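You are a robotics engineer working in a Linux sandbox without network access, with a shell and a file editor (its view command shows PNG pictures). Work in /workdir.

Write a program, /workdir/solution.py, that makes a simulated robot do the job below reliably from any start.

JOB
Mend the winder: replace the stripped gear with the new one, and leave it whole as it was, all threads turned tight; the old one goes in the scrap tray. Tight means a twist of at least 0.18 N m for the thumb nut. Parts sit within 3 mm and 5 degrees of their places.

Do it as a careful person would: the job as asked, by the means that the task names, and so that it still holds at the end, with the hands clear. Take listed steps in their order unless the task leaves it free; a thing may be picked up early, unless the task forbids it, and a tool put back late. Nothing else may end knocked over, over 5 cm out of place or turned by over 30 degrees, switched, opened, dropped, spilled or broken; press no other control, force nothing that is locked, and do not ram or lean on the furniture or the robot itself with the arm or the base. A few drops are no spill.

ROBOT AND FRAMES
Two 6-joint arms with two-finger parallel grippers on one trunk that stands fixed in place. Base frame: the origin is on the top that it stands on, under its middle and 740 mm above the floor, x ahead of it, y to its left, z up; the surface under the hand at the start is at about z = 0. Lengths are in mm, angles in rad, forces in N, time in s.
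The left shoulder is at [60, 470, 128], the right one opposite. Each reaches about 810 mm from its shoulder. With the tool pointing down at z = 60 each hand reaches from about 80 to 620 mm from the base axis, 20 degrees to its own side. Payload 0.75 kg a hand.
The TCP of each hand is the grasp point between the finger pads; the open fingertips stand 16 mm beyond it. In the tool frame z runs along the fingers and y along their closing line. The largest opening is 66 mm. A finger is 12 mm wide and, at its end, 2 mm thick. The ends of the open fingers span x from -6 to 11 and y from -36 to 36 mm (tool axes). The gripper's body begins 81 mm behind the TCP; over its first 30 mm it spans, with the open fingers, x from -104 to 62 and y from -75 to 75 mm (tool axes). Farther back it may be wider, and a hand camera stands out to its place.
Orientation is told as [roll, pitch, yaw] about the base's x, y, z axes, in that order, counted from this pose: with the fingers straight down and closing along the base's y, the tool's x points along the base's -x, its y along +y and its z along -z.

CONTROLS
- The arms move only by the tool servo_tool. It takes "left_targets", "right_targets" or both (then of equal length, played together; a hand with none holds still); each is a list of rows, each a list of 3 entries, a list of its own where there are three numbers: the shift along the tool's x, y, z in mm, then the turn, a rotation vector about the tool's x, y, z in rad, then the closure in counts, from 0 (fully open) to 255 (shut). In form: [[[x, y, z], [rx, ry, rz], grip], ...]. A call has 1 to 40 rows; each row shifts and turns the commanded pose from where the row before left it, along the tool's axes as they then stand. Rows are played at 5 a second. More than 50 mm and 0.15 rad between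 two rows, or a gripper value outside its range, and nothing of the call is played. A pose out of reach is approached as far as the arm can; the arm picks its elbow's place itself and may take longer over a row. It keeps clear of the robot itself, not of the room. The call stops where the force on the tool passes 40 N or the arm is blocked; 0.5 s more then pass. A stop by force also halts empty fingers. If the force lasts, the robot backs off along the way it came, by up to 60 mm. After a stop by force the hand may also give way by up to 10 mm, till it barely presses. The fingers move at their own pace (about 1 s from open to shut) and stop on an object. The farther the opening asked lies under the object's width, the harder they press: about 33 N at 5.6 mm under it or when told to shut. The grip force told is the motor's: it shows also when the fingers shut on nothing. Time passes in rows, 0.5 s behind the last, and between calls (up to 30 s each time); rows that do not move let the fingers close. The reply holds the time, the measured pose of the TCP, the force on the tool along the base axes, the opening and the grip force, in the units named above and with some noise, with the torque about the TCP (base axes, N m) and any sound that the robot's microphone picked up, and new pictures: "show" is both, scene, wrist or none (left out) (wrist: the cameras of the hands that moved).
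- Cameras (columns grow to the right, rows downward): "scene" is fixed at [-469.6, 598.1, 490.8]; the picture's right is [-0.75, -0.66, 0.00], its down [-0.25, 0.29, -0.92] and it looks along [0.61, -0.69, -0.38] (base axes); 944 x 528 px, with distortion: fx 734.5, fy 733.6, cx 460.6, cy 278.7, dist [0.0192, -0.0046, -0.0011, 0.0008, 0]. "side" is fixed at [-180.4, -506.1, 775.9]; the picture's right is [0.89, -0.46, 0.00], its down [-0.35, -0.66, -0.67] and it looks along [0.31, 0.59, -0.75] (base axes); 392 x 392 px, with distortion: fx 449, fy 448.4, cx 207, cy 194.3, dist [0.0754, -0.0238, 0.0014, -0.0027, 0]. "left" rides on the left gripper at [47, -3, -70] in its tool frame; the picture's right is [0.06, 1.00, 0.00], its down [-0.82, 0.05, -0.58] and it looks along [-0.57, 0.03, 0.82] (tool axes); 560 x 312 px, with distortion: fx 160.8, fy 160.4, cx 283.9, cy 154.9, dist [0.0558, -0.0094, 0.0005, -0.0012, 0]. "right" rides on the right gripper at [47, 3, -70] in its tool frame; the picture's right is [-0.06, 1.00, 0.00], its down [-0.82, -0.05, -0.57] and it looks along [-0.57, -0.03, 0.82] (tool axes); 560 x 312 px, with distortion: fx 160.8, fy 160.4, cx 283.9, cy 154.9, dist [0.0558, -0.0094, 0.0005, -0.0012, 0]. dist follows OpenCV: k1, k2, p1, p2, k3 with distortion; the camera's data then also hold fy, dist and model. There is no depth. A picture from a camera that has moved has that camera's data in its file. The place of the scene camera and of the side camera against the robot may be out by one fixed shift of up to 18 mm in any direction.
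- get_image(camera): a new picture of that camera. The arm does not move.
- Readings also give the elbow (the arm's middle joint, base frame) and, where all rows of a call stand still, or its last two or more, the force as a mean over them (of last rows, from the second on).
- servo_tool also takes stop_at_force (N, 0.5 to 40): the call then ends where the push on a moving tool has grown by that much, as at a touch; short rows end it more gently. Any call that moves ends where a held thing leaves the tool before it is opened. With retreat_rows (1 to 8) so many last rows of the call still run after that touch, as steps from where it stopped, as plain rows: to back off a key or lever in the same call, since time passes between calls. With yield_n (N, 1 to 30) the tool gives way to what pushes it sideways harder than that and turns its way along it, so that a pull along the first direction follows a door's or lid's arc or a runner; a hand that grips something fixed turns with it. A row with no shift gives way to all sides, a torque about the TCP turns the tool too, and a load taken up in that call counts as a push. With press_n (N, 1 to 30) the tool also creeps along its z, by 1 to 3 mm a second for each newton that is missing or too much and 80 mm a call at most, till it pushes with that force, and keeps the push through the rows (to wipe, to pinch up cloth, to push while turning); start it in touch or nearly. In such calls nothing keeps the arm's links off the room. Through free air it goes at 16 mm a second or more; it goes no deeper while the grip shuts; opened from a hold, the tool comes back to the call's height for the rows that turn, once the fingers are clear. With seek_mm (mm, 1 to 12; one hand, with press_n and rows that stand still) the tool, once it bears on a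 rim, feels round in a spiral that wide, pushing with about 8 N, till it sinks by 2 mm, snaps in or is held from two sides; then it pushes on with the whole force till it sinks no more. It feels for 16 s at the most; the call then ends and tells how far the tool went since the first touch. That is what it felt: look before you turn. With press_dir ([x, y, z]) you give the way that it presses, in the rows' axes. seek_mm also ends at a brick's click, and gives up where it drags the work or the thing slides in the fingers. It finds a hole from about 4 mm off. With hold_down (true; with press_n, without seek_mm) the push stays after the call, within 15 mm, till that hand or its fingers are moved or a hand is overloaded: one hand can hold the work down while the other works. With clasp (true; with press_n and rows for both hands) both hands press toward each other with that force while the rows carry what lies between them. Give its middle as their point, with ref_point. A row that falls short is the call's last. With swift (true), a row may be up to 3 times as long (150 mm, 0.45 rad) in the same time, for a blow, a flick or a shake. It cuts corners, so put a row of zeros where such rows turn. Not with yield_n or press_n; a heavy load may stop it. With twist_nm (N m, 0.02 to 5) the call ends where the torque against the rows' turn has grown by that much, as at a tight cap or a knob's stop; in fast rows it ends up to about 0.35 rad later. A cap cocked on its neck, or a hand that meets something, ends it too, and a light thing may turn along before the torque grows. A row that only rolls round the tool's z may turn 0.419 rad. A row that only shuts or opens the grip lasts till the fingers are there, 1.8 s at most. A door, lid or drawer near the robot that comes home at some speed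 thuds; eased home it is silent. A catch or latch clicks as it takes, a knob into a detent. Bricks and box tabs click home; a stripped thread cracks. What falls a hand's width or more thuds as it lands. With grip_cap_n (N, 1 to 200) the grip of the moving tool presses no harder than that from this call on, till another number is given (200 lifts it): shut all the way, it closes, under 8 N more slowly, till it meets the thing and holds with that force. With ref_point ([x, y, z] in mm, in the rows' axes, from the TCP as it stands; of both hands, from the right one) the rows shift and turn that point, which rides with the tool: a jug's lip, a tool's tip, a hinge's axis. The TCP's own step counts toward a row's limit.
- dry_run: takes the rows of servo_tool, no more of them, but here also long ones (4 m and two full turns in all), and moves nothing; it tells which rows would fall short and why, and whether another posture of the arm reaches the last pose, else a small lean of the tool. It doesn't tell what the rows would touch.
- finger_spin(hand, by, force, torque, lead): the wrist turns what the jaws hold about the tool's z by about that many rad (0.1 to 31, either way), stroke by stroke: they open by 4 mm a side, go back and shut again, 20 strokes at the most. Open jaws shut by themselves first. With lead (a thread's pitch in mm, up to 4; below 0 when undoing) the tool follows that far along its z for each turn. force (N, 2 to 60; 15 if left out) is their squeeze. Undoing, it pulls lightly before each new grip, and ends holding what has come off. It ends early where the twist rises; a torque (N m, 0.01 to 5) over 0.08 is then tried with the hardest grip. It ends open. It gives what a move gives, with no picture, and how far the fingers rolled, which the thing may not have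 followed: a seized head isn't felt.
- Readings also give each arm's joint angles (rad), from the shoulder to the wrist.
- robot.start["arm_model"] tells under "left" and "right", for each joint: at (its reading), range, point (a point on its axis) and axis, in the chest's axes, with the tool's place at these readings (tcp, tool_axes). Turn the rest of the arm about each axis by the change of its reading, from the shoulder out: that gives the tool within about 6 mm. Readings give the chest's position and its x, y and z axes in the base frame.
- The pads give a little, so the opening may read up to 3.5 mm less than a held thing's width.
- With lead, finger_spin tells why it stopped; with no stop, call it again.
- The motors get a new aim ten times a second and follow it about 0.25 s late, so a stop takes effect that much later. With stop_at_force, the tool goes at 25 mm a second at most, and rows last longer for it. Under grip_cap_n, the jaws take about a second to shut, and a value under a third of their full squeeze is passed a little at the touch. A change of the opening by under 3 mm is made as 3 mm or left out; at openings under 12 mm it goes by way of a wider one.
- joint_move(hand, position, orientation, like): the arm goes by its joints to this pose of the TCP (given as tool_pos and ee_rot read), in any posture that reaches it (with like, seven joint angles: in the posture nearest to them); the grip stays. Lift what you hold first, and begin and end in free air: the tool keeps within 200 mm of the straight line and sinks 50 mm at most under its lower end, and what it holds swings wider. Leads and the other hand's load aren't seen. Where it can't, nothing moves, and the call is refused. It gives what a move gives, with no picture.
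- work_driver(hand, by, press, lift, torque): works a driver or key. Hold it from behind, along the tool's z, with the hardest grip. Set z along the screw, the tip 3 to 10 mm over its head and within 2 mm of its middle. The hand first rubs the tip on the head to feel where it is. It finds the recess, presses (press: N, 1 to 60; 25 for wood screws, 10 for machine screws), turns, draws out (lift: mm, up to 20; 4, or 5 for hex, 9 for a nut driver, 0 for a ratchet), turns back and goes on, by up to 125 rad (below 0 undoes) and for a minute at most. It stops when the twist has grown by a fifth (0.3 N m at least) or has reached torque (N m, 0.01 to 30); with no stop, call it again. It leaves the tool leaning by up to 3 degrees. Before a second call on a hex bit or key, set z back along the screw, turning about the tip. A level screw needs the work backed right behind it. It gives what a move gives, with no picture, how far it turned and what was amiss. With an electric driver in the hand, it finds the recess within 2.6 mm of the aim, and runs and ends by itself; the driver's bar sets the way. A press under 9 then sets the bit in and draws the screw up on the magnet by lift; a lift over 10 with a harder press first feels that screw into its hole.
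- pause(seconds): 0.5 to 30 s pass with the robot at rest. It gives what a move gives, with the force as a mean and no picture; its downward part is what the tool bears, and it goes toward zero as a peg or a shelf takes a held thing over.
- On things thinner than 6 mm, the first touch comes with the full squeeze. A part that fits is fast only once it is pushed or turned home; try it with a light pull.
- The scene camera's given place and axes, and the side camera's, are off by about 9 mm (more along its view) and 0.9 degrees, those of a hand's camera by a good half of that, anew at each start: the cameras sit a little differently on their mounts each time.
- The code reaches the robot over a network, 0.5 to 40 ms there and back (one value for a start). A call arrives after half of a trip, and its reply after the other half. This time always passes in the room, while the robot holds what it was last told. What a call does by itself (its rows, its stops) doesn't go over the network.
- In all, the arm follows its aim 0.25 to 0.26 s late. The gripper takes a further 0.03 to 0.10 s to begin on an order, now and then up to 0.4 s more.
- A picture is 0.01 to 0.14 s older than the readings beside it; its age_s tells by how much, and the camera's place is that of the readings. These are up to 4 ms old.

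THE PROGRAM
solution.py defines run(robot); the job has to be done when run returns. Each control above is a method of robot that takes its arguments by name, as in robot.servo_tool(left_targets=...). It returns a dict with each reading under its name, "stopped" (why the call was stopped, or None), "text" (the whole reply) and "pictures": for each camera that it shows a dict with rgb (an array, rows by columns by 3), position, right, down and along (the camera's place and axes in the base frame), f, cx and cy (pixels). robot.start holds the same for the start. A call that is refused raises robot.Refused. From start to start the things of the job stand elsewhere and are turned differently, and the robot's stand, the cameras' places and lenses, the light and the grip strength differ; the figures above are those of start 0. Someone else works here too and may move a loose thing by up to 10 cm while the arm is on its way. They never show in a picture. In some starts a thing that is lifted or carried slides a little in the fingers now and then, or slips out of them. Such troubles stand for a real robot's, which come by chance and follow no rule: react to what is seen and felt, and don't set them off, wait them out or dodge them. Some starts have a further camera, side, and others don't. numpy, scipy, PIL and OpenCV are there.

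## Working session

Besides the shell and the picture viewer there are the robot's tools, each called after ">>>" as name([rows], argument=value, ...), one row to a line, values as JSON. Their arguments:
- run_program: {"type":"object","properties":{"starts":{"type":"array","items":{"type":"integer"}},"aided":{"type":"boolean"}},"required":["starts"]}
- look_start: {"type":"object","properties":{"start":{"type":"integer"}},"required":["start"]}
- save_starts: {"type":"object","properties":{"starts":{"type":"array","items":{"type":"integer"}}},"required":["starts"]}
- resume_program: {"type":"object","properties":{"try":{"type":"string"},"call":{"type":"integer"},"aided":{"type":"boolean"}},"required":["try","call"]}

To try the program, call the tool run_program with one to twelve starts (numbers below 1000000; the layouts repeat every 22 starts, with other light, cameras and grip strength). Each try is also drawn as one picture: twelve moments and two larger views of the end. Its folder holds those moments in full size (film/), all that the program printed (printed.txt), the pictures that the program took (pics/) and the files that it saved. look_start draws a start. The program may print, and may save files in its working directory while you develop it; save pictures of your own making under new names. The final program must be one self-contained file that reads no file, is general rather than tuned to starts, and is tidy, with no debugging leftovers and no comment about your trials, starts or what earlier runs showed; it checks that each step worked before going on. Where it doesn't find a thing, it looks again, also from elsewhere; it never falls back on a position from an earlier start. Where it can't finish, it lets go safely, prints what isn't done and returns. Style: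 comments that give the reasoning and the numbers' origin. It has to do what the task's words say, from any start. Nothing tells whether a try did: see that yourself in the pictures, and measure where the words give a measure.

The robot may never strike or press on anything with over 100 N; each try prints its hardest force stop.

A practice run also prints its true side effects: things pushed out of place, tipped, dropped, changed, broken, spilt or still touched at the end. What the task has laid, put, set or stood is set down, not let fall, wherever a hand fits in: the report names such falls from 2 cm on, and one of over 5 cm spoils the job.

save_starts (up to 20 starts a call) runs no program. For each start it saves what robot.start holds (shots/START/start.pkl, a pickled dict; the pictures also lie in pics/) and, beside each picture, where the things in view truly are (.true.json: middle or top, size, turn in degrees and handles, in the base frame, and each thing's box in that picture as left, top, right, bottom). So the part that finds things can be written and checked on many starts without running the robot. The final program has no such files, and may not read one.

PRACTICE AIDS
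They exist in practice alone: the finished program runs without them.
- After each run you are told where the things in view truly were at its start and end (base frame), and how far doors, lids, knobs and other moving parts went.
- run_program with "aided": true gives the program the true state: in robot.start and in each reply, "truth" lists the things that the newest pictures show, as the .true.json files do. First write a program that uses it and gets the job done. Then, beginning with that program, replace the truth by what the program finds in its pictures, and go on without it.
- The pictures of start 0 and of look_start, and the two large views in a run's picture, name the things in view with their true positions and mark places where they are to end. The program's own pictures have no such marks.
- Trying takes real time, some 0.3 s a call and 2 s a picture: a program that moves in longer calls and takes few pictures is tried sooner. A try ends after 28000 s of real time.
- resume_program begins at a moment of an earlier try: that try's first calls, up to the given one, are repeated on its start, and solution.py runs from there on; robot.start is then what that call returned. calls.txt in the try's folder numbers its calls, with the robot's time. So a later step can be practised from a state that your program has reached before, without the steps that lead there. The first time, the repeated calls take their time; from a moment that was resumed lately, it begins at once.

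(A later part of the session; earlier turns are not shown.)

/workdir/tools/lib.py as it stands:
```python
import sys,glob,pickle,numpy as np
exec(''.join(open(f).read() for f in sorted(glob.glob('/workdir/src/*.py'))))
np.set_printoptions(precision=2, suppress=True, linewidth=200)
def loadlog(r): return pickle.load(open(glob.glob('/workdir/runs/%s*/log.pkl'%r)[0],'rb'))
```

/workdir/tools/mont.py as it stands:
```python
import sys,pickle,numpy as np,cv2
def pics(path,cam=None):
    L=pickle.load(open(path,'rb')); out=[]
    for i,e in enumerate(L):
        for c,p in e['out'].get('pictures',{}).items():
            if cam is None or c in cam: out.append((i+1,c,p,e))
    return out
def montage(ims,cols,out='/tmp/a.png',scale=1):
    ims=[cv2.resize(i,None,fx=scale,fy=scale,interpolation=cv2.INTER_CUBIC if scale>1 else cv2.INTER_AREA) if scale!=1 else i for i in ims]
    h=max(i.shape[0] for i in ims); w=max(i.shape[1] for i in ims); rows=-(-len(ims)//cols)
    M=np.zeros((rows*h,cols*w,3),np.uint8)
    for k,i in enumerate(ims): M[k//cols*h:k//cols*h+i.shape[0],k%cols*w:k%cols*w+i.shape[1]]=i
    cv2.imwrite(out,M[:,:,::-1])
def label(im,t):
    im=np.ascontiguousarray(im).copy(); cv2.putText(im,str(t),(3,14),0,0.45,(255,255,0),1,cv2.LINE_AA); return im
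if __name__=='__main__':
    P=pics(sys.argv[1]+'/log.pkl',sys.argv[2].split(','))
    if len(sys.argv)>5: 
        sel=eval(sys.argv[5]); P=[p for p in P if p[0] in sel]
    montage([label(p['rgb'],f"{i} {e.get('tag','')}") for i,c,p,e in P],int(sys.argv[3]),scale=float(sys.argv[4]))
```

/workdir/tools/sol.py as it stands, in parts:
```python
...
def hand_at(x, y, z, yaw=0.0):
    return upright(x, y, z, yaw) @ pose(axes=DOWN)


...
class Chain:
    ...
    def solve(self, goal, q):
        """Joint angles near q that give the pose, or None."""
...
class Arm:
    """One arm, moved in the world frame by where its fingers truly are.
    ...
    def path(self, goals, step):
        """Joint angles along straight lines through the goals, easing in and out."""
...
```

>>> run_program(starts=[0,1,3,4,9,10,13,16,17,19,21,22], aided=true)

```text
start 0: the program crashed; ended at 0 s after 0 calls; force stops 0; side effects: none; picture: runs/015_start0/film.png
truly, at the start (base frame, mm): drive gear middle [135.0, 60.0, 47.0], turned -90.0 degrees; cone gear middle [135.0, -45.0, 44.0], turned -90.0 degrees; new gear middle [46.0, -242.0, 11.0], turned 80.0 degrees; gear cover middle [135.0, 15.0, 37.0], turned -90.0 degrees; thumb nut middle [135.0, 0.0, 65.0], turned -90.0 degrees; crank middle [135.0, 81.0, 88.0], turned -90.0 degrees; yarn cone middle [135.0, -45.0, 99.0], turned -90.0 degrees; winder scrap top [130.0, 290.0, 4.0], turned -90.0 degrees; leaflet middle [390.0, 130.0, 133.0], turned -86.0 degrees; scrap tray middle [130.0, 290.0, 11.0], turned -90.0 degrees; yarn cake middle [500.0, -400.0, 30.0], turned -180.0 degrees
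truly, at the end (base frame, mm): drive gear middle [135.0, 60.0, 47.0], turned -90.0 degrees; cone gear middle [135.0, -45.0, 44.0], turned -90.0 degrees; new gear middle [46.0, -242.0, 11.0], turned 80.0 degrees; gear cover middle [135.0, 15.0, 37.0], turned -90.0 degrees; thumb nut middle [135.0, 0.0, 65.0], turned -90.0 degrees; crank middle [135.0, 81.0, 88.0], turned -90.0 degrees; yarn cone middle [135.0, -45.0, 99.0], turned -90.0 degrees; winder scrap top [130.0, 290.0, 4.0], turned -90.0 degrees; leaflet middle [390.0, 130.0, 133.0], turned -86.0 degrees; scrap tray middle [130.0, 290.0, 11.0], turned -90.0 degrees; yarn cake middle [500.0, -400.0, 30.0], turned -180.0 degrees
Traceback (most recent call last):
  File "solution.py", line 713, in run
    try: main(Spy(robot))
         ~~~~^^^^^^^^^^^^
  File "solution.py", line 718, in main
    h=a.hand(); a.move(raised(h,max(1,340-h[2,3])))
                ~~~~~~^^^^^^^^^^^^^^^^^^^^^^^^^^^^^
  File "solution.py", line 567, in move
    return self.follow(self.path(goals, step), **options)
                       ~~~~~~~~~^^^^^^^^^^^^^
  File "solution.py", line 535, in path
    roll = self.joints_for(goal, track[-1])[5]
           ~~~~~~~~~~~~~~~^^^^^^^^^^^^^^^^^
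  File "solution.py", line 479, in joints_for
    raise Unreachable()
<run_path>.Unreachable

start 1: the program ran to its end; ended at 15 s after 7 calls; force stops 0; side effects: none; picture: runs/015_start1/film.png
truly, at the start (base frame, mm): drive gear middle [285.0, 160.0, 47.0], turned -90.0 degrees; cone gear middle [285.0, 55.0, 44.0], turned -90.0 degrees; new gear middle [131.0, -38.0, 11.0], turned 25.0 degrees; gear cover middle [285.0, 115.0, 37.0], turned -90.0 degrees; thumb nut middle [285.0, 100.0, 65.0], turned -90.0 degrees; crank middle [285.0, 181.0, 88.0], turned -90.0 degrees; yarn cone middle [285.0, 55.0, 99.0], turned -90.0 degrees; winder scrap top [280.0, 390.0, 4.0], turned -90.0 degrees; scrap tray middle [280.0, 390.0, 11.0], turned -90.0 degrees; leaflet middle [546.0, 288.0, 133.0], turned -95.0 degrees; yarn cake middle [615.0, -405.0, 30.0], turned -180.0 degrees
truly, at the end (base frame, mm): drive gear middle [285.0, 160.0, 47.0], turned -90.0 degrees; cone gear middle [285.0, 55.0, 44.0], turned -90.0 degrees; new gear middle [131.0, -38.0, 11.0], turned 25.0 degrees; gear cover middle [285.0, 115.0, 37.0], turned -90.0 degrees; thumb nut middle [285.0, 100.0, 65.0], turned -90.0 degrees; crank middle [285.0, 181.0, 88.0], turned -90.0 degrees; yarn cone middle [285.0, 55.0, 99.0], turned -90.0 degrees; winder scrap top [280.0, 390.0, 4.0], turned -90.0 degrees

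start 3: the program ran to its end; ended at 22 s after 9 calls; force stops 0; side effects: none; picture: runs/015_start3/film.png
truly, at the start (base frame, mm): drive gear middle [235.0, 160.0, 47.0], turned -90.0 degrees; cone gear middle [235.0, 55.0, 44.0], turned -90.0 degrees; new gear middle [130.0, -173.0, 11.0], turned 71.0 degrees; gear cover middle [235.0, 115.0, 37.0], turned -90.0 degrees; thumb nut middle [235.0, 100.0, 65.0], turned -90.0 degrees; crank middle [235.0, 181.0, 88.0], turned -90.0 degrees; yarn cone middle [235.0, 55.0, 99.0], turned -90.0 degrees; winder scrap top [230.0, 390.0, 4.0], turned -90.0 degrees; leaflet middle [422.0, 244.0, 133.0], turned -88.0 degrees; scrap tray middle [230.0, 390.0, 11.0], turned -90.0 degrees; yarn cake middle [565.0, -405.0, 30.0], turned -180.0 degrees; yarn cake middle [600.0, -510.0, 30.0], turned -180.0 degrees
truly, at the end (base frame, mm): drive gear middle [235.0, 160.0, 47.0], turned -90.0 degrees; cone gear middle [235.0, 55.0, 44.0], turned -90.0 degrees; new gear middle [130.0, -173.0, 11.0], turned 71.0 degrees; gear cover middle [235.0, 115.0, 37.0], turned -90.0 degrees; thumb nut middle [235.0, 100.0, 65.0], turned -90.0 degrees; crank middle [235.0, 181.0, 88.0], turned -90.0 degrees; yarn cone middle [235.0, 55.0, 99.0], turned -90.0 degrees; winder scrap top [230.0, 390.0, 4.0], turned -90.0 degrees; scrap tray middle [230.0, 390.0, 11.0], turned -90.0 degrees; leaflet middle [422.0, 244.0, 133.0], turned -88.0 degrees

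start 4: the program ran to its end; ended at 23 s after 9 calls; force stops 0; side effects: none; picture: runs/015_start4/film.png
truly, at the start (base frame, mm): drive gear middle [235.0, 260.0, 47.0], turned -90.0 degrees; cone gear middle [235.0, 155.0, 44.0], turned -90.0 degrees; new gear middle [287.0, -78.0, 11.0], turned -42.0 degrees; gear cover middle [235.0, 215.0, 37.0], turned -90.0 degrees; thumb nut middle [235.0, 200.0, 65.0], turned -90.0 degrees; crank middle [235.0, 281.0, 88.0], turned -90.0 degrees; yarn cone middle [235.0, 155.0, 99.0], turned -90.0 degrees; winder scrap top [230.0, 490.0, 4.0], turned -90.0 degrees; scrap tray middle [230.0, 490.0, 11.0], turned -90.0 degrees; leaflet middle [449.0, 177.0, 133.0], turned -94.0 degrees; yarn cake middle [600.0, -410.0, 30.0], turned -180.0 degrees; yarn cake middle [565.0, -305.0, 30.0], turned -180.0 degrees
truly, at the end (base frame, mm): drive gear middle [235.0, 260.0, 47.0], turned -90.0 degrees; cone gear middle [235.0, 155.0, 44.0], turned -90.0 degrees; new gear middle [287.0, -78.0, 11.0], turned -42.0 degrees; gear cover middle [235.0, 215.0, 37.0], turned -90.0 degrees; thumb nut middle [235.0, 200.0, 65.0], turned -90.0 degrees; crank middle [235.0, 281.0, 88.0], turned -90.0 degrees; yarn cone middle [235.0, 155.0, 99.0], turned -90.0 degrees; winder scrap top [230.0, 490.0, 4.0], turned -90.0 degrees; leaflet middle [449.0, 177.0, 133.0], turned -94.0 degrees; yarn cake middle [600.0, -200.0, 30.0], turned -180.0 degrees; scrap tray middle [230.0, 490.0, 11.0], turned -90.0 degrees; yarn cake middle [565.0, -305.0, 30.0], turned -180.0 degrees

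start 9: the program crashed; ended at 0 s after 0 calls; force stops 0; side effects: none; picture: runs/015_start9/film.png
truly, at the start (base frame, mm): drive gear middle [285.0, 110.0, 47.0], turned -90.0 degrees; cone gear middle [285.0, 5.0, 44.0], turned -90.0 degrees; new gear middle [215.0, -167.0, 11.0], turned -138.0 degrees; gear cover middle [285.0, 65.0, 37.0], turned -90.0 degrees; thumb nut middle [285.0, 50.0, 65.0], turned -90.0 degrees; crank middle [285.0, 131.0, 88.0], turned -90.0 degrees; yarn cone middle [285.0, 5.0, 99.0], turned -90.0 degrees; winder scrap top [280.0, 340.0, 4.0], turned -90.0 degrees; leaflet middle [492.0, 286.0, 133.0], turned -92.0 degrees; scrap tray middle [280.0, 340.0, 11.0], turned -90.0 degrees
truly, at the end (base frame, mm): drive gear middle [285.0, 110.0, 47.0], turned -90.0 degrees; cone gear middle [285.0, 5.0, 44.0], turned -90.0 degrees; new gear middle [215.0, -167.0, 11.0], turned -138.0 degrees; gear cover middle [285.0, 65.0, 37.0], turned -90.0 degrees; thumb nut middle [285.0, 50.0, 65.0], turned -90.0 degrees; crank middle [285.0, 131.0, 88.0], turned -90.0 degrees; yarn cone middle [285.0, 5.0, 99.0], turned -90.0 degrees; winder scrap top [280.0, 340.0, 4.0], turned -90.0 degrees; leaflet middle [492.0, 286.0, 133.0], turned -92.0 degrees; scrap tray middle [280.0, 340.0, 11.0], turned -90.0 degrees
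Traceback (most recent call last):
  File "solution.py", line 713, in run
    try: main(Spy(robot))
         ~~~~^^^^^^^^^^^^
  File "solution.py", line 718, in main
    h=a.hand(); a.move(raised(h,max(1,340-h[2,3])))
                ~~~~~~^^^^^^^^^^^^^^^^^^^^^^^^^^^^^
  File "solution.py", line 567, in move
    return self.follow(self.path(goals, step), **options)
                       ~~~~~~~~~^^^^^^^^^^^^^
  File "solution.py", line 535, in path
    roll = self.joints_for(goal, track[-1])[5]
           ~~~~~~~~~~~~~~~^^^^^^^^^^^^^^^^^
  File "solution.py", line 479, in joints_for
    raise Unreachable()
<run_path>.Unreachable

start 10: the program ran to its end; ended at 15 s after 7 calls; force stops 0; side effects: none; picture: runs/015_start10/film.png
truly, at the start (base frame, mm): drive gear middle [235.0, 160.0, 47.0], turned -90.0 degrees; cone gear middle [235.0, 55.0, 44.0], turned -90.0 degrees; new gear middle [83.0, 199.0, 11.0], turned 103.0 degrees; gear cover middle [235.0, 115.0, 37.0], turned -90.0 degrees; thumb nut middle [235.0, 100.0, 65.0], turned -90.0 degrees; crank middle [235.0, 181.0, 88.0], turned -90.0 degrees; yarn cone middle [235.0, 55.0, 99.0], turned -90.0 degrees; winder scrap top [230.0, 390.0, 4.0], turned -90.0 degrees; leaflet middle [417.0, 214.0, 133.0], turned -90.0 degrees; scrap tray middle [230.0, 390.0, 11.0], turned -90.0 degrees; yarn cake middle [565.0, -405.0, 30.0], turned -180.0 degrees; yarn cake middle [600.0, -510.0, 30.0], turned -180.0 degrees
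truly, at the end (base frame, mm): drive gear middle [235.0, 160.0, 47.0], turned -90.0 degrees; cone gear middle [235.0, 55.0, 44.0], turned -90.0 degrees; new gear middle [83.0, 199.0, 11.0], turned 103.0 degrees; gear cover middle [235.0, 115.0, 37.0], turned -90.0 degrees; thumb nut middle [235.0, 100.0, 65.0], turned -90.0 degrees; crank middle [235.0, 181.0, 88.0], turned -90.0 degrees; yarn cone middle [235.0, 55.0, 99.0], turned -90.0 degrees; winder scrap top [230.0, 390.0, 4.0], turned -90.0 degrees; scrap tray middle [230.0, 390.0, 11.0], turned -90.0 degrees; leaflet middle [417.0, 214.0, 133.0], turned -90.0 degrees; yarn cake middle [565.0, -405.0, 30.0], turned -180.0 degrees; yarn cake middle [600.0, -510.0, 30.0], turned -180.0 degrees

start 13: the program crashed; ended at 0 s after 0 calls; force stops 0; side effects: none; picture: runs/015_start13/film.png
truly, at the start (base frame, mm): drive gear middle [135.0, 60.0, 47.0], turned -90.0 degrees; cone gear middle [135.0, -45.0, 44.0], turned -90.0 degrees; new gear middle [239.0, -108.0, 11.0], turned -31.0 degrees; gear cover middle [135.0, 15.0, 37.0], turned -90.0 degrees; thumb nut middle [135.0, 0.0, 65.0], turned -90.0 degrees; crank middle [135.0, 81.0, 88.0], turned -90.0 degrees; yarn cone middle [135.0, -45.0, 99.0], turned -90.0 degrees; winder scrap top [130.0, 290.0, 4.0], turned -90.0 degrees; leaflet middle [344.0, 176.0, 133.0], turned -95.0 degrees; scrap tray middle [130.0, 290.0, 11.0], turned -90.0 degrees; yarn cake middle [500.0, -400.0, 30.0], turned 180.0 degrees
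truly, at the end (base frame, mm): drive gear middle [135.0, 60.0, 47.0], turned -90.0 degrees; cone gear middle [135.0, -45.0, 44.0], turned -90.0 degrees; new gear middle [239.0, -108.0, 11.0], turned -31.0 degrees; gear cover middle [135.0, 15.0, 37.0], turned -90.0 degrees; thumb nut middle [135.0, 0.0, 65.0], turned -90.0 degrees; crank middle [135.0, 81.0, 88.0], turned -90.0 degrees; yarn cone middle [135.0, -45.0, 99.0], turned -90.0 degrees; winder scrap top [130.0, 290.0, 4.0], turned -90.0 degrees; leaflet middle [344.0, 176.0, 133.0], turned -95.0 degrees; scrap tray middle [130.0, 290.0, 11.0], turned -90.0 degrees; yarn cake middle [500.0, -400.0, 30.0], turned 180.0 degrees
Traceback (most recent call last):
  File "solution.py", line 713, in run
    try: main(Spy(robot))
         ~~~~^^^^^^^^^^^^
  File "solution.py", line 718, in main
    h=a.hand(); a.move(raised(h,max(1,340-h[2,3])))
                ~~~~~~^^^^^^^^^^^^^^^^^^^^^^^^^^^^^
  File "solution.py", line 567, in move
    return self.follow(self.path(goals, step), **options)
                       ~~~~~~~~~^^^^^^^^^^^^^
  File "solution.py", line 535, in path
    roll = self.joints_for(goal, track[-1])[5]
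           ~~~~~~~~~~~~~~~^^^^^^^^^^^^^^^^^
  File "solution.py", line 479, in joints_for
    raise Unreachable()
<run_path>.Unreachable

start 16: the program crashed; ended at 0 s after 0 calls; force stops 0; side effects: none; picture: runs/015_start16/film.png
truly, at the start (base frame, mm): drive gear middle [135.0, 60.0, 47.0], turned -90.0 degrees; cone gear middle [135.0, -45.0, 44.0], turned -90.0 degrees; new gear middle [203.0, -205.0, 11.0], turned -74.0 degrees; gear cover middle [135.0, 15.0, 37.0], turned -90.0 degrees; thumb nut middle [135.0, 0.0, 65.0], turned -90.0 degrees; crank middle [135.0, 81.0, 88.0], turned -90.0 degrees; yarn cone middle [135.0, -45.0, 99.0], turned -90.0 degrees; winder scrap top [130.0, 290.0, 4.0], turned -90.0 degrees; leaflet middle [456.0, 218.0, 133.0], turned -82.0 degrees; scrap tray middle [130.0, 290.0, 11.0], turned -90.0 degrees; yarn cake middle [500.0, -400.0, 30.0], turned 180.0 degrees
truly, at the end (base frame, mm): drive gear middle [135.0, 60.0, 47.0], turned -90.0 degrees; cone gear middle [135.0, -45.0, 44.0], turned -90.0 degrees; new gear middle [203.0, -205.0, 11.0], turned -74.0 degrees; gear cover middle [135.0, 15.0, 37.0], turned -90.0 degrees; thumb nut middle [135.0, 0.0, 65.0], turned -90.0 degrees; crank middle [135.0, 81.0, 88.0], turned -90.0 degrees; yarn cone middle [135.0, -45.0, 99.0], turned -90.0 degrees; winder scrap top [130.0, 290.0, 4.0], turned -90.0 degrees; leaflet middle [456.0, 218.0, 133.0], turned -82.0 degrees; scrap tray middle [130.0, 290.0, 11.0], turned -90.0 degrees; yarn cake middle [500.0, -400.0, 30.0], turned 180.0 degrees
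Traceback (most recent call last):
  File "solution.py", line 713, in run
    try: main(Spy(robot))
         ~~~~^^^^^^^^^^^^
  File "solution.py", line 718, in main
    h=a.hand(); a.move(raised(h,max(1,340-h[2,3])))
                ~~~~~~^^^^^^^^^^^^^^^^^^^^^^^^^^^^^
  File "solution.py", line 567, in move
    return self.follow(self.path(goals, step), **options)
                       ~~~~~~~~~^^^^^^^^^^^^^
  File "solution.py", line 535, in path
    roll = self.joints_for(goal, track[-1])[5]
           ~~~~~~~~~~~~~~~^^^^^^^^^^^^^^^^^
  File "solution.py", line 479, in joints_for
    raise Unreachable()
<run_path>.Unreachable

start 17: the program ran to its end; ended at 15 s after 7 calls; force stops 0; side effects: none; picture: runs/015_start17/film.png
truly, at the start (base frame, mm): drive gear middle [235.0, 210.0, 47.0], turned -90.0 degrees; cone gear middle [235.0, 105.0, 44.0], turned -90.0 degrees; new gear middle [117.0, 39.0, 11.0], turned 57.0 degrees; gear cover middle [235.0, 165.0, 37.0], turned -90.0 degrees; thumb nut middle [235.0, 150.0, 65.0], turned -90.0 degrees; crank middle [235.0, 231.0, 88.0], turned -90.0 degrees; yarn cone middle [235.0, 105.0, 99.0], turned -90.0 degrees; winder scrap top [230.0, 440.0, 4.0], turned -90.0 degrees; scrap tray middle [230.0, 440.0, 11.0], turned -90.0 degrees; leaflet middle [467.0, 170.0, 133.0], turned -110.0 degrees; yarn cake middle [565.0, -355.0, 30.0], turned -180.0 degrees; yarn cake middle [600.0, -460.0, 30.0], turned -180.0 degrees
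truly, at the end (base frame, mm): drive gear middle [235.0, 210.0, 47.0], turned -90.0 degrees; cone gear middle [235.0, 105.0, 44.0], turned -90.0 degrees; new gear middle [117.0, 39.0, 11.0], turned 57.0 degrees; gear cover middle [235.0, 165.0, 37.0], turned -90.0 degrees; thumb nut middle [235.0, 150.0, 65.0], turned -90.0 degrees; crank middle [235.0, 231.0, 88.0], turned -90.0 degrees; yarn cone middle [235.0, 105.0, 99.0], turned -90.0 degrees; winder scrap top [230.0, 440.0, 4.0], turned -90.0 degrees; leaflet middle [467.0, 170.0, 133.0], turned -110.0 degrees; scrap tray middle [230.0, 440.0, 11.0], turned -90.0 degrees; yarn cake middle [565.0, -355.0, 30.0], turned -180.0 degrees; yarn cake middle [600.0, -460.0, 30.0], turned -180.0 degrees

start 19: the program ran to its end; ended at 23 s after 9 calls; force stops 0; side effects: none; picture: runs/015_start19/film.png
truly, at the start (base frame, mm): drive gear middle [285.0, 210.0, 47.0], turned -90.0 degrees; cone gear middle [285.0, 105.0, 44.0], turned -90.0 degrees; new gear middle [234.0, -78.0, 11.0], turned -16.0 degrees; gear cover middle [285.0, 165.0, 37.0], turned -90.0 degrees; thumb nut middle [285.0, 150.0, 65.0], turned -90.0 degrees; crank middle [285.0, 231.0, 88.0], turned -90.0 degrees; yarn cone middle [285.0, 105.0, 99.0], turned -90.0 degrees; winder scrap top [280.0, 440.0, 4.0], turned -90.0 degrees; scrap tray middle [280.0, 440.0, 11.0], turned -90.0 degrees; leaflet middle [509.0, 368.0, 133.0], turned -104.0 degrees; yarn cake middle [615.0, -355.0, 30.0], turned -180.0 degrees
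truly, at the end (base frame, mm): drive gear middle [285.0, 210.0, 47.0], turned -90.0 degrees; cone gear middle [285.0, 105.0, 44.0], turned -90.0 degrees; new gear middle [234.0, -78.0, 11.0], turned -16.0 degrees; gear cover middle [285.0, 165.0, 37.0], turned -90.0 degrees; thumb nut middle [285.0, 150.0, 65.0], turned -90.0 degrees; crank middle [285.0, 231.0, 88.0], turned -90.0 degrees; yarn cone middle [285.0, 105.0, 99.0], turned -90.0 degrees; winder scrap top [280.0, 440.0, 4.0], turned -90.0 degrees; scrap tray middle [280.0, 440.0, 11.0], turned -90.0 degrees; leaflet middle [509.0, 368.0, 133.0], turned -104.0 degrees

start 21: the program ran to its end; ended at 14 s after 7 calls; force stops 0; side effects: none; picture: runs/015_start21/film.png
truly, at the start (base frame, mm): drive gear middle [235.0, 160.0, 47.0], turned -90.0 degrees; cone gear middle [235.0, 55.0, 44.0], turned -90.0 degrees; new gear middle [96.0, 66.0, 11.0], turned -100.0 degrees; gear cover middle [235.0, 115.0, 37.0], turned -90.0 degrees; thumb nut middle [235.0, 100.0, 65.0], turned -90.0 degrees; crank middle [235.0, 181.0, 88.0], turned -90.0 degrees; yarn cone middle [235.0, 55.0, 99.0], turned -90.0 degrees; winder scrap top [230.0, 390.0, 4.0], turned -90.0 degrees; scrap tray middle [230.0, 390.0, 11.0], turned -90.0 degrees; leaflet middle [461.0, 153.0, 133.0], turned -100.0 degrees; yarn cake middle [565.0, -405.0, 30.0], turned -180.0 degrees; yarn cake middle [600.0, -510.0, 30.0], turned -180.0 degrees
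truly, at the end (base frame, mm): drive gear middle [235.0, 160.0, 47.0], turned -90.0 degrees; cone gear middle [235.0, 55.0, 44.0], turned -90.0 degrees; new gear middle [96.0, 66.0, 11.0], turned -100.0 degrees; gear cover middle [235.0, 115.0, 37.0], turned -90.0 degrees; thumb nut middle [235.0, 100.0, 65.0], turned -90.0 degrees; crank middle [235.0, 181.0, 88.0], turned -90.0 degrees; yarn cone middle [235.0, 55.0, 99.0], turned -90.0 degrees; winder scrap top [230.0, 390.0, 4.0], turned -90.0 degrees; scrap tray middle [230.0, 390.0, 11.0], turned -90.0 degrees; leaflet middle [461.0, 153.0, 133.0], turned -100.0 degrees; yarn cake middle [565.0, -405.0, 30.0], turned -180.0 degrees; yarn cake middle [600.0, -510.0, 30.0], turned -180.0 degrees

start 22: the program crashed; ended at 0 s after 0 calls; force stops 0; side effects: none; picture: runs/015_start22/film.png
truly, at the start (base frame, mm): drive gear middle [135.0, 60.0, 47.0], turned -90.0 degrees; cone gear middle [135.0, -45.0, 44.0], turned -90.0 degrees; new gear middle [46.0, -242.0, 11.0], turned 80.0 degrees; gear cover middle [135.0, 15.0, 37.0], turned -90.0 degrees; thumb nut middle [135.0, 0.0, 65.0], turned -90.0 degrees; crank middle [135.0, 81.0, 88.0], turned -90.0 degrees; yarn cone middle [135.0, -45.0, 99.0], turned -90.0 degrees; winder scrap top [130.0, 290.0, 4.0], turned -90.0 degrees; leaflet middle [391.0, 130.0, 133.0], turned -86.0 degrees; scrap tray middle [130.0, 290.0, 11.0], turned -90.0 degrees; yarn cake middle [500.0, -400.0, 30.0], turned 180.0 degrees
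truly, at the end (base frame, mm): drive gear middle [135.0, 60.0, 47.0], turned -90.0 degrees; cone gear middle [135.0, -45.0, 44.0], turned -90.0 degrees; new gear middle [46.0, -242.0, 11.0], turned 80.0 degrees; gear cover middle [135.0, 15.0, 37.0], turned -90.0 degrees; thumb nut middle [135.0, 0.0, 65.0], turned -90.0 degrees; crank middle [135.0, 81.0, 88.0], turned -90.0 degrees; yarn cone middle [135.0, -45.0, 99.0], turned -90.0 degrees; winder scrap top [130.0, 290.0, 4.0], turned -90.0 degrees; leaflet middle [391.0, 130.0, 133.0], turned -86.0 degrees; scrap tray middle [130.0, 290.0, 11.0], turned -90.0 degrees; yarn cake middle [500.0, -400.0, 30.0], turned 180.0 degrees
Traceback (most recent call last):
  File "solution.py", line 713, in run
    try: main(Spy(robot))
         ~~~~^^^^^^^^^^^^
  File "solution.py", line 718, in main
    h=a.hand(); a.move(raised(h,max(1,340-h[2,3])))
                ~~~~~~^^^^^^^^^^^^^^^^^^^^^^^^^^^^^
  File "solution.py", line 567, in move
    return self.follow(self.path(goals, step), **options)
                       ~~~~~~~~~^^^^^^^^^^^^^
  File "solution.py", line 535, in path
    roll = self.joints_for(goal, track[-1])[5]
           ~~~~~~~~~~~~~~~^^^^^^^^^^^^^^^^^
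  File "solution.py", line 479, in joints_for
    raise Unreachable()
<run_path>.Unreachable
```

```bash
cd /workdir/tools; cat > r1.py <<'E'
from lib import *
import json
class Rb: pass
for s in range(0,40):
    S=pickle.load(open(f'/workdir/shots/{s}/start.pkl','rb'))
    l,r=np.array(S['left_tool_pos']),np.array(S['right_tool_pos'])
    print(s,l,int(np.hypot(l[0]-60,l[1]-470)),r,int(np.hypot(r[0]-60,r[1]+470)),np.array(S['left_ee_rot']),np.array(S['right_ee_rot']),S['left_gripper_width'])
rb=Rb(); rb.start=S; a=Arm(rb,'left'); print(a.chain.limits, a.chain.points, a.chain.axes,a.chain.at)
for z in(15,30,60,100,150,200,250,300,340,400):
    ok=[]
    for r in range(60,640,5):
        q=a.chain.solve(hand_at(60+r*.6,470-r*.8,z,0),a.q)
        if q is not None and (q>a.chain.limits[:,0]).all() and (q<a.chain.limits[:,1]).all(): ok.append((r,q))
    print(z,ok[0][0],ok[0][1],ok[-1][0],ok[-1][1],ok[-7][0],ok[-7][1])
E
python3 r1.py; python3 - <<'E'
import sys; sys.path.insert(0,'/workdir/tools')
from mont import *
import glob
ims=[]
for s in (1,3,4,10,17,19,21):
    P=pics(f'/workdir/runs/015_start{s}/log.pkl')
    P=[p for p in P if p[0]>1]
    sel=P[:3]+P[-1:]
    ims+=[label(p['rgb'],f'{s} {i}') for i,c,p,e in sel]
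montage(ims,4,scale=.85)
E
```

```text
0 [297.4 192.5 282.4] 365 [ 338.9 -103.9  260.6] 460 [ 0.01  0.01 -0.  ] [-0.01  0.01  0.  ] 66.0
1 [325.3 431.9 331. ] 268 [ 300.5 -469.9  325.9] 240 [0.   0.01 0.  ] [-0.    0.01  0.  ] 66.0
2 [318.3 329.7 262.5] 293 [ 300.7 -469.8  326.1] 240 [0.01 0.01 0.  ] [0.   0.01 0.  ] 66.0
3 [306.4 383.  288.8] 261 [ 300.7 -469.9  326.3] 240 [0.   0.01 0.  ] [-0.    0.01  0.  ] 66.0
4 [303.1 391.3 262.6] 255 [ 300.6 -469.3  326. ] 240 [ 0.    0.01 -0.  ] [ 0.    0.01 -0.  ] 66.0
5 [294.8 297.4 353.1] 291 [ 300.5 -469.8  325.9] 240 [0.01 0.01 0.  ] [0.   0.01 0.  ] 66.0
6 [228.4 350.7 380.2] 206 [ 300.8 -470.1  326.1] 240 [ 0.    0.01 -0.  ] [ 0.    0.01 -0.  ] 66.0
7 [258.4 365.4 347.7] 224 [ 300.7 -469.8  326.3] 240 [0. 0. 0.] [0.   0.01 0.  ] 65.9
8 [298.1 412.2 263.1] 245 [ 300.1 -469.9  326.3] 240 [0.   0.01 0.  ] [-0.    0.01  0.  ] 66.0
9 [301.6 185.7 261.9] 373 [349.2 -62.5 259.9] 499 [ 0.01  0.01 -0.  ] [-0.01  0.01  0.  ] 66.0
10 [307.4 344.  263.3] 277 [ 300.9 -469.9  326.1] 240 [ 0.    0.01 -0.  ] [-0.    0.01  0.  ] 66.1
11 [248.7 386.6 387.7] 206 [ 300.4 -470.1  326.4] 240 [0.   0.01 0.  ] [-0.    0.01  0.  ] 65.9
12 [331.7 487.6 324.8] 272 [ 300.6 -470.2  326.1] 240 [0.   0.01 0.  ] [-0.    0.01  0.  ] 66.1
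13 [299.4 189.6 261.7] 368 [341.8 -93.7 259.9] 470 [ 0.01  0.01 -0.  ] [-0.01  0.01  0.  ] 65.9
14 [368.3 340.3 262.4] 334 [288.8 -29.9 259.8] 496 [ 0.01  0.01 -0.  ] [-0.01  0.01  0.  ] 66.0
15 [345.6 462.6 321. ] 285 [ 300.7 -469.9  326.5] 240 [0.   0.01 0.  ] [ 0.    0.01 -0.  ] 65.9
16 [317.5 157.6 260.9] 404 [ 337.7 -107.5  260.2] 456 [ 0.01  0.01 -0.  ] [-0.01  0.01  0.  ] 66.0
17 [391.1 418.6 291.8] 335 [ 300.6 -469.7  326.1] 240 [0.   0.01 0.  ] [-0.    0.01  0.  ] 66.0
18 [347.4 456.9 332.7] 287 [ 300.6 -469.9  326.1] 240 [0.   0.01 0.  ] [0.   0.01 0.  ] 66.0
19 [328.6 502.7 285.4] 270 [ 300.8 -469.9  326.1] 240 [0.   0.01 0.  ] [-0.    0.01 -0.  ] 66.0
20 [284.9 306.4 333.4] 278 [ 300.6 -470.3  326.3] 240 [0.   0.01 0.  ] [-0.    0.01 -0.  ] 66.0
21 [291.1 382.9 296.4] 246 [ 300.6 -469.9  325.9] 240 [0.   0.01 0.  ] [0.   0.01 0.  ] 65.9
22 [319.5 153.6 261.7] 409 [344.3 -83.2 260.4] 480 [ 0.01  0.01 -0.  ] [-0.01  0.01  0.  ] 66.0
23 [345.2 442.5 317.8] 286 [ 300.4 -470.1  326.1] 240 [ 0.    0.01 -0.  ] [-0.    0.01  0.  ] 66.0
24 [346.6 446.9 315.6] 287 [ 300.7 -469.7  326. ] 240 [0.   0.01 0.  ] [0.   0.01 0.  ] 66.0
25 [286.  305.7 294.1] 279 [ 300.6 -470.1  326.3] 240 [0.01 0.01 0.  ] [-0.    0.01  0.  ] 65.9
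26 [353.7 386.3 262.4] 305 [ 300.4 -469.7  326. ] 240 [0.   0.01 0.  ] [ 0.    0.01 -0.  ] 65.9
27 [295.5 296.8 354.6] 292 [ 300.3 -469.8  325.9] 240 [0.01 0.01 0.  ] [0.   0.01 0.  ] 66.0
28 [313.3 338.8 325.6] 285 [ 300.9 -470.1  326.1] 240 [ 0.    0.01 -0.  ] [ 0.    0.01 -0.  ] 66.0
29 [270.5 406.  362.5] 220 [ 300.7 -469.5  326.2] 240 [0.   0.01 0.  ] [0.   0.01 0.  ] 65.9
30 [283.1 366.9 380.3] 245 [ 300.2 -470.2  326.4] 240 [0.   0.01 0.  ] [-0.    0.01  0.  ] 65.9
31 [318.2 271.8 290.2] 325 [286.4 -46.8 260. ] 479 [ 0.01  0.01 -0.  ] [-0.01  0.01  0.  ] 65.9
32 [317.8 381.7 313. ] 272 [ 300.8 -470.   326.2] 240 [ 0.    0.01 -0.  ] [-0.    0.01  0.  ] 66.0
33 [284.9 307.3 359. ] 277 [ 300.4 -470.   326.3] 240 [0.01 0.01 0.  ] [-0.    0.01  0.  ] 66.0
34 [303.5 353.8 312.1] 269 [ 300.5 -470.3  326.1] 240 [0.01 0.01 0.  ] [-0.    0.01  0.  ] 65.9
35 [288.6 206.1 294.7] 349 [346.  -77.8 259.9] 485 [ 0.01  0.01 -0.  ] [-0.01  0.01  0.  ] 66.0
36 [347.6 233.6 261.9] 372 [288.7 -28.  259.7] 497 [ 0.01  0.01 -0.  ] [-0.01  0.01  0.  ] 66.1
37 [326.2 355.  262.6] 289 [ 300.7 -469.9  326.6] 240 [0.01 0.01 0.  ] [ 0.    0.01 -0.  ] 66.0
38 [302.1 185.4 283.9] 373 [ 334.1 -117.3  260.1] 446 [0.01 0.01 0.  ] [-0.01  0.01  0.  ] 66.0
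39 [319.2 438.1 344.1] 261 [ 300.8 -469.8  326. ] 240 [0.   0.01 0.  ] [-0.    0.01  0.  ] 66.1
[[-3.05  3.05]
 [-1.82  1.22]
 [ 0.03  3.11]
 [-3.05  3.05]
 [-1.83  2.2 ]
 [-3.05  3.05]] [[ 60.1 470.1  80.1]
 [ 60.1 470.1 128.1]
 [ 43.9 472.1 433.6]
 [228.5 449.1 507.1]
 [320.8 437.6 543.9]
 [319.9 437.9 439.2]] [[ 0.    0.   -1.  ]
 [ 0.12  0.99  0.  ]
 [ 0.12  0.99  0.  ]
 [-0.92  0.11 -0.37]
 [ 0.12  0.99  0.  ]
 [ 0.01 -0.    1.  ]] [ 0.12 -0.25  1.44 -0.    1.96  0.12]
15 60 [ 0.93 -0.93  2.99  0.    1.08  0.93] 595 [0.93 1.11 0.44 0.   1.59 0.93] 565 [0.93 0.89 0.87 0.   1.38 0.93]
30 60 [ 0.93 -0.99  2.95  0.    1.18  0.93] 595 [0.93 1.12 0.37 0.   1.65 0.93] 565 [0.93 0.88 0.85 0.   1.42 0.93]
60 60 [ 0.93 -1.06  2.86  0.    1.34  0.93] 590 [0.93 1.09 0.33 0.   1.72 0.93] 560 [0.93 0.83 0.83 0.   1.48 0.93]
100 60 [ 0.93 -1.09  2.73  0.    1.51  0.93] 580 [0.93 1.03 0.31 0.   1.8  0.93] 550 [0.93 0.76 0.82 0.   1.56 0.93]
150 60 [ 0.93 -1.09  2.56  0.    1.67  0.93] 560 [0.93 0.89 0.41 0.   1.84 0.93] 530 [0.93 0.66 0.84 0.   1.64 0.93]
200 60 [ 0.93 -1.05  2.38  0.    1.81  0.93] 540 [0.93 0.84 0.33 0.   1.97 0.93] 510 [0.93 0.58 0.81 0.   1.75 0.93]
250 60 [ 0.93 -1.    2.2   0.    1.94  0.93] 510 [0.93 0.72 0.39 0.   2.04 0.93] 480 [0.93 0.48 0.81 0.   1.85 0.93]
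300 60 [ 0.93 -0.92  2.    0.    2.07  0.93] 475 [0.93 0.62 0.39 0.   2.14 0.93] 445 [0.93 0.39 0.78 0.   1.97 0.93]
340 60 [ 0.93 -0.85  1.82  0.    2.17  0.93] 435 [0.93 0.47 0.5  0.   2.18 0.93] 405 [0.93 0.28 0.81 0.   2.05 0.93]
400 165 [ 0.93 -0.45  1.4   0.    2.2   0.93] 320 [0.93 0.06 0.89 0.   2.2  0.93] 290 [ 0.93 -0.06  1.03  0.    2.17  0.93]
```

View /tmp/a.png

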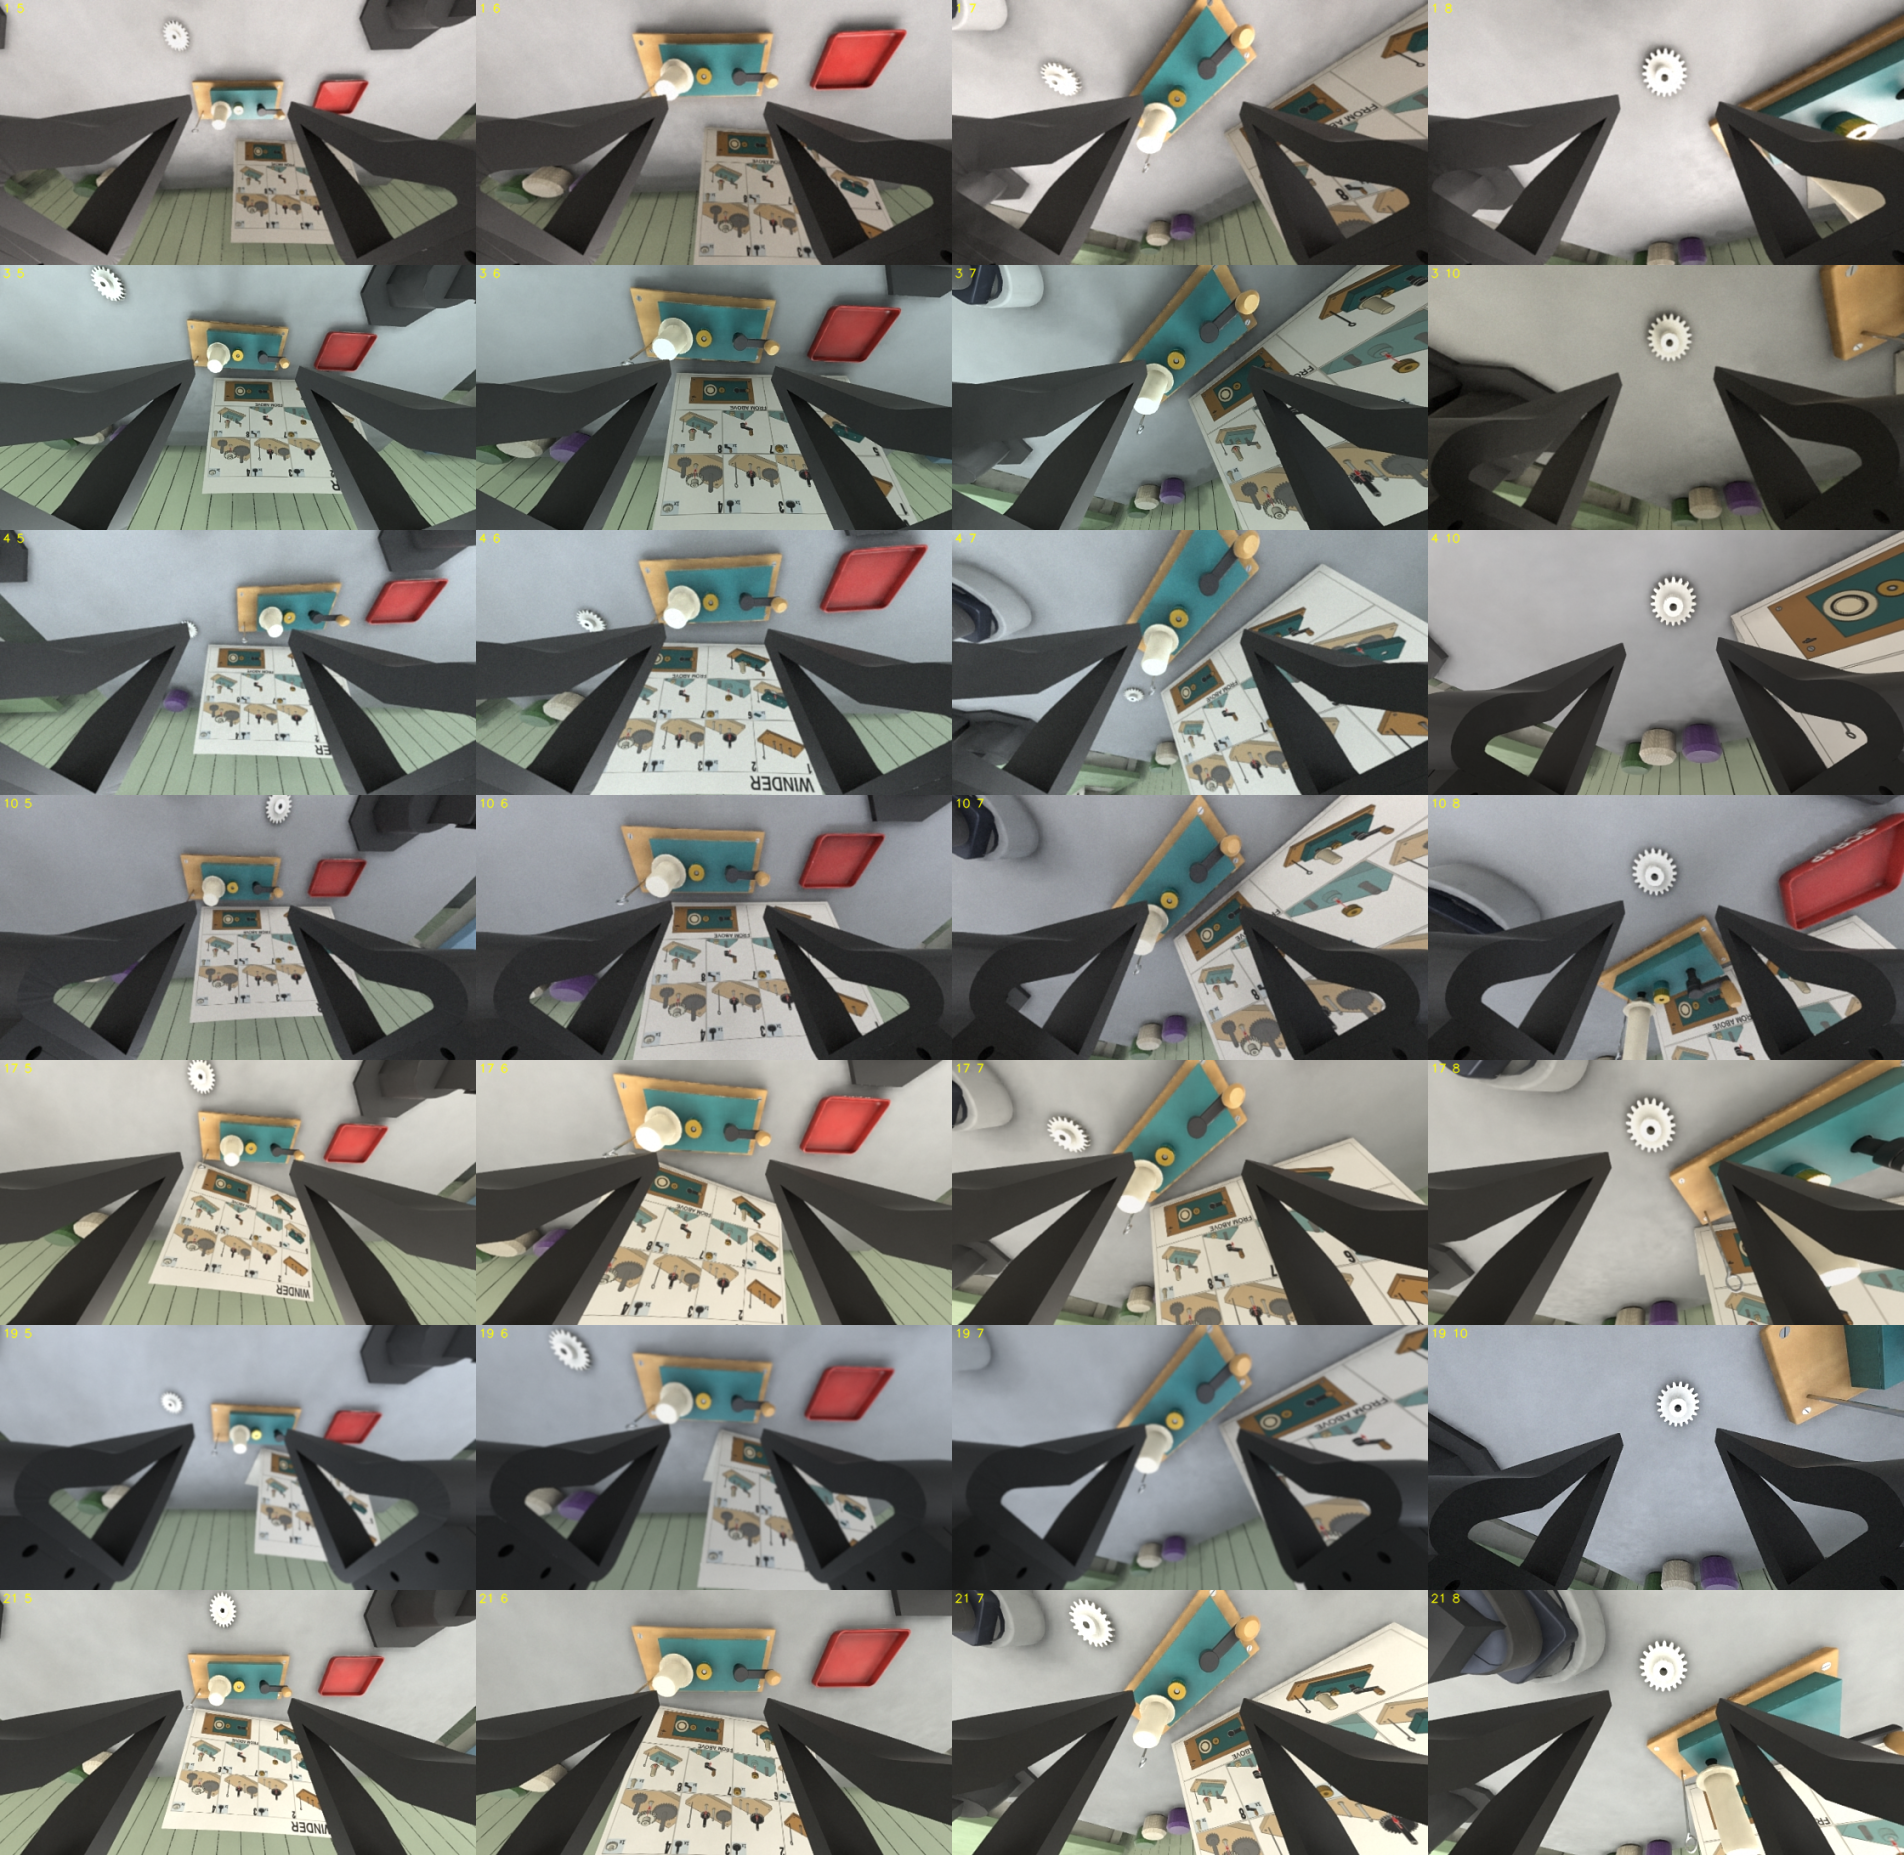

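```bash
cd /workdir/tools; cat > v1.py <<'E'
from lib import *
from mont import montage,label
L=loadlog('014'); ims=[]
for i,e in enumerate(L):
    if 'notes' in e and 'left' in e['out'].get('pictures',{}):
        ims.append((i,e['notes'][-1]['tag'],e['notes'][-1]['hand'][:3,3].round(),round(e['notes'][-1]['width'])))
print(' | '.join(f'{i} {t} {p[2]:.0f} w{w}' for i,t,p,w in ims))
E
python3 v1.py
```

```text
1 first 260 w66 | 2 b 210 w66 | 3 above 176 w55 | 4 near 145 w55 | 7 at 127 w55 | 8 shut 127 w31 | 9 lift 174 w31 | 11 park 87 w31 | 14 parked 189 w55 | 15 above 134 w45 | 16 near 104 w45 | 19 at 85 w45 | 20 shut 84 w22 | 21 lift 119 w22 | 23 park 35 w22 | 26 parked 148 w44 | 27 over nut 108 w40 | 28 k0 76 w40 | 37 turned 77 w40 | 39 k1 79 w40 | 47 turned 78 w40 | 49 k2 80 w40 | 58 turned 78 w40 | 60 k3 78 w40 | 67 turned 79 w40 | 69 k4 79 w40 | 74 turned 80 w40 | 76 k5 80 w40 | 82 turned 80 w40 | 84 k6 81 w40 | 93 turned 80 w40 | 95 k7 82 w40 | 100 turned 82 w40 | 138 nut off 118 w25 | 140 park 35 w25 | 143 parked 131 w40 | 144 above 104 w45 | 145 near 76 w45 | 151 at 62 w45 | 152 shut 60 w27 | 153 lift 71 w27 | 154 lift 102 w27 | 155 lift 132 w27 | 158 park 59 w27 | 161 parked 151 w45 | 162 (0, 0, 150, 0) 150 w45 | 163 (0, 0, 100, 0) 100 w45 | 164 (0, 0, 100, 1.5) 98 w45 | 165 (0, 0, 100, -1.5) 103 w45 | 166 (30, 30, 110, 0) 110 w45 | 167 (-40, 0, 90, 0) 89 w45 | 168 (0, -60, 180, -1.5) 179 w45 | 169 (0, -80, 180, 0) 180 w45 | 170 (0, -90, 180, 0.7) 179 w45 | 172 above 110 w40 | 173 near 69 w40 | 177 at 46 w40 | 178 shut 46 w20 | 179 lift 69 w20 | 180 lift 102 w20 | 214 over 120 w20 | 215 entry 98 w20 | 220 left 131 w36 | 221 above 95 w46 | 222 near 63 w46 | 230 at 44 w46 | 231 shut 44 w27 | 232 lift 145 w27 | 233 over 142 w27 | 234 entry 121 w27 | 241 left 129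 w45 | 244 above 69 w42 | 245 near 33 w42 | 248 at 18 w42 | 249 shut 18 w26 | 250 lift 118 w26 | 251 over 110 w26 | 252 entry 89 w26 | 304 c 134 w38 | 305 above 78 w42 | 306 near 44 w42 | 312 shut 22 w23 | 313 lift 123 w23 | 314 over 121 w23 | 315 entry 103 w23 | 326 left 134 w45 | 328 above 118 w50 | 329 near 88 w50 | 338 shut 75 w30 | 339 lift 180 w30 | 340 over 172 w30 | 341 entry 153 w30 | 352 left 183 w45
```

```bash
cd /workdir/tools; cat > v2.py <<'E'
from lib import *
from mont import montage,label
L=loadlog('014'); ims=[]
for i in (4,7,9,16,19,21,27,138,145,155,163,173,177,180,249,313,326,352):
    ims.append(label(L[i]['out']['pictures']['left']['rgb'],i))
montage(ims,3,scale=1.1)
E
python3 v2.py
```

```text
(no output)
```

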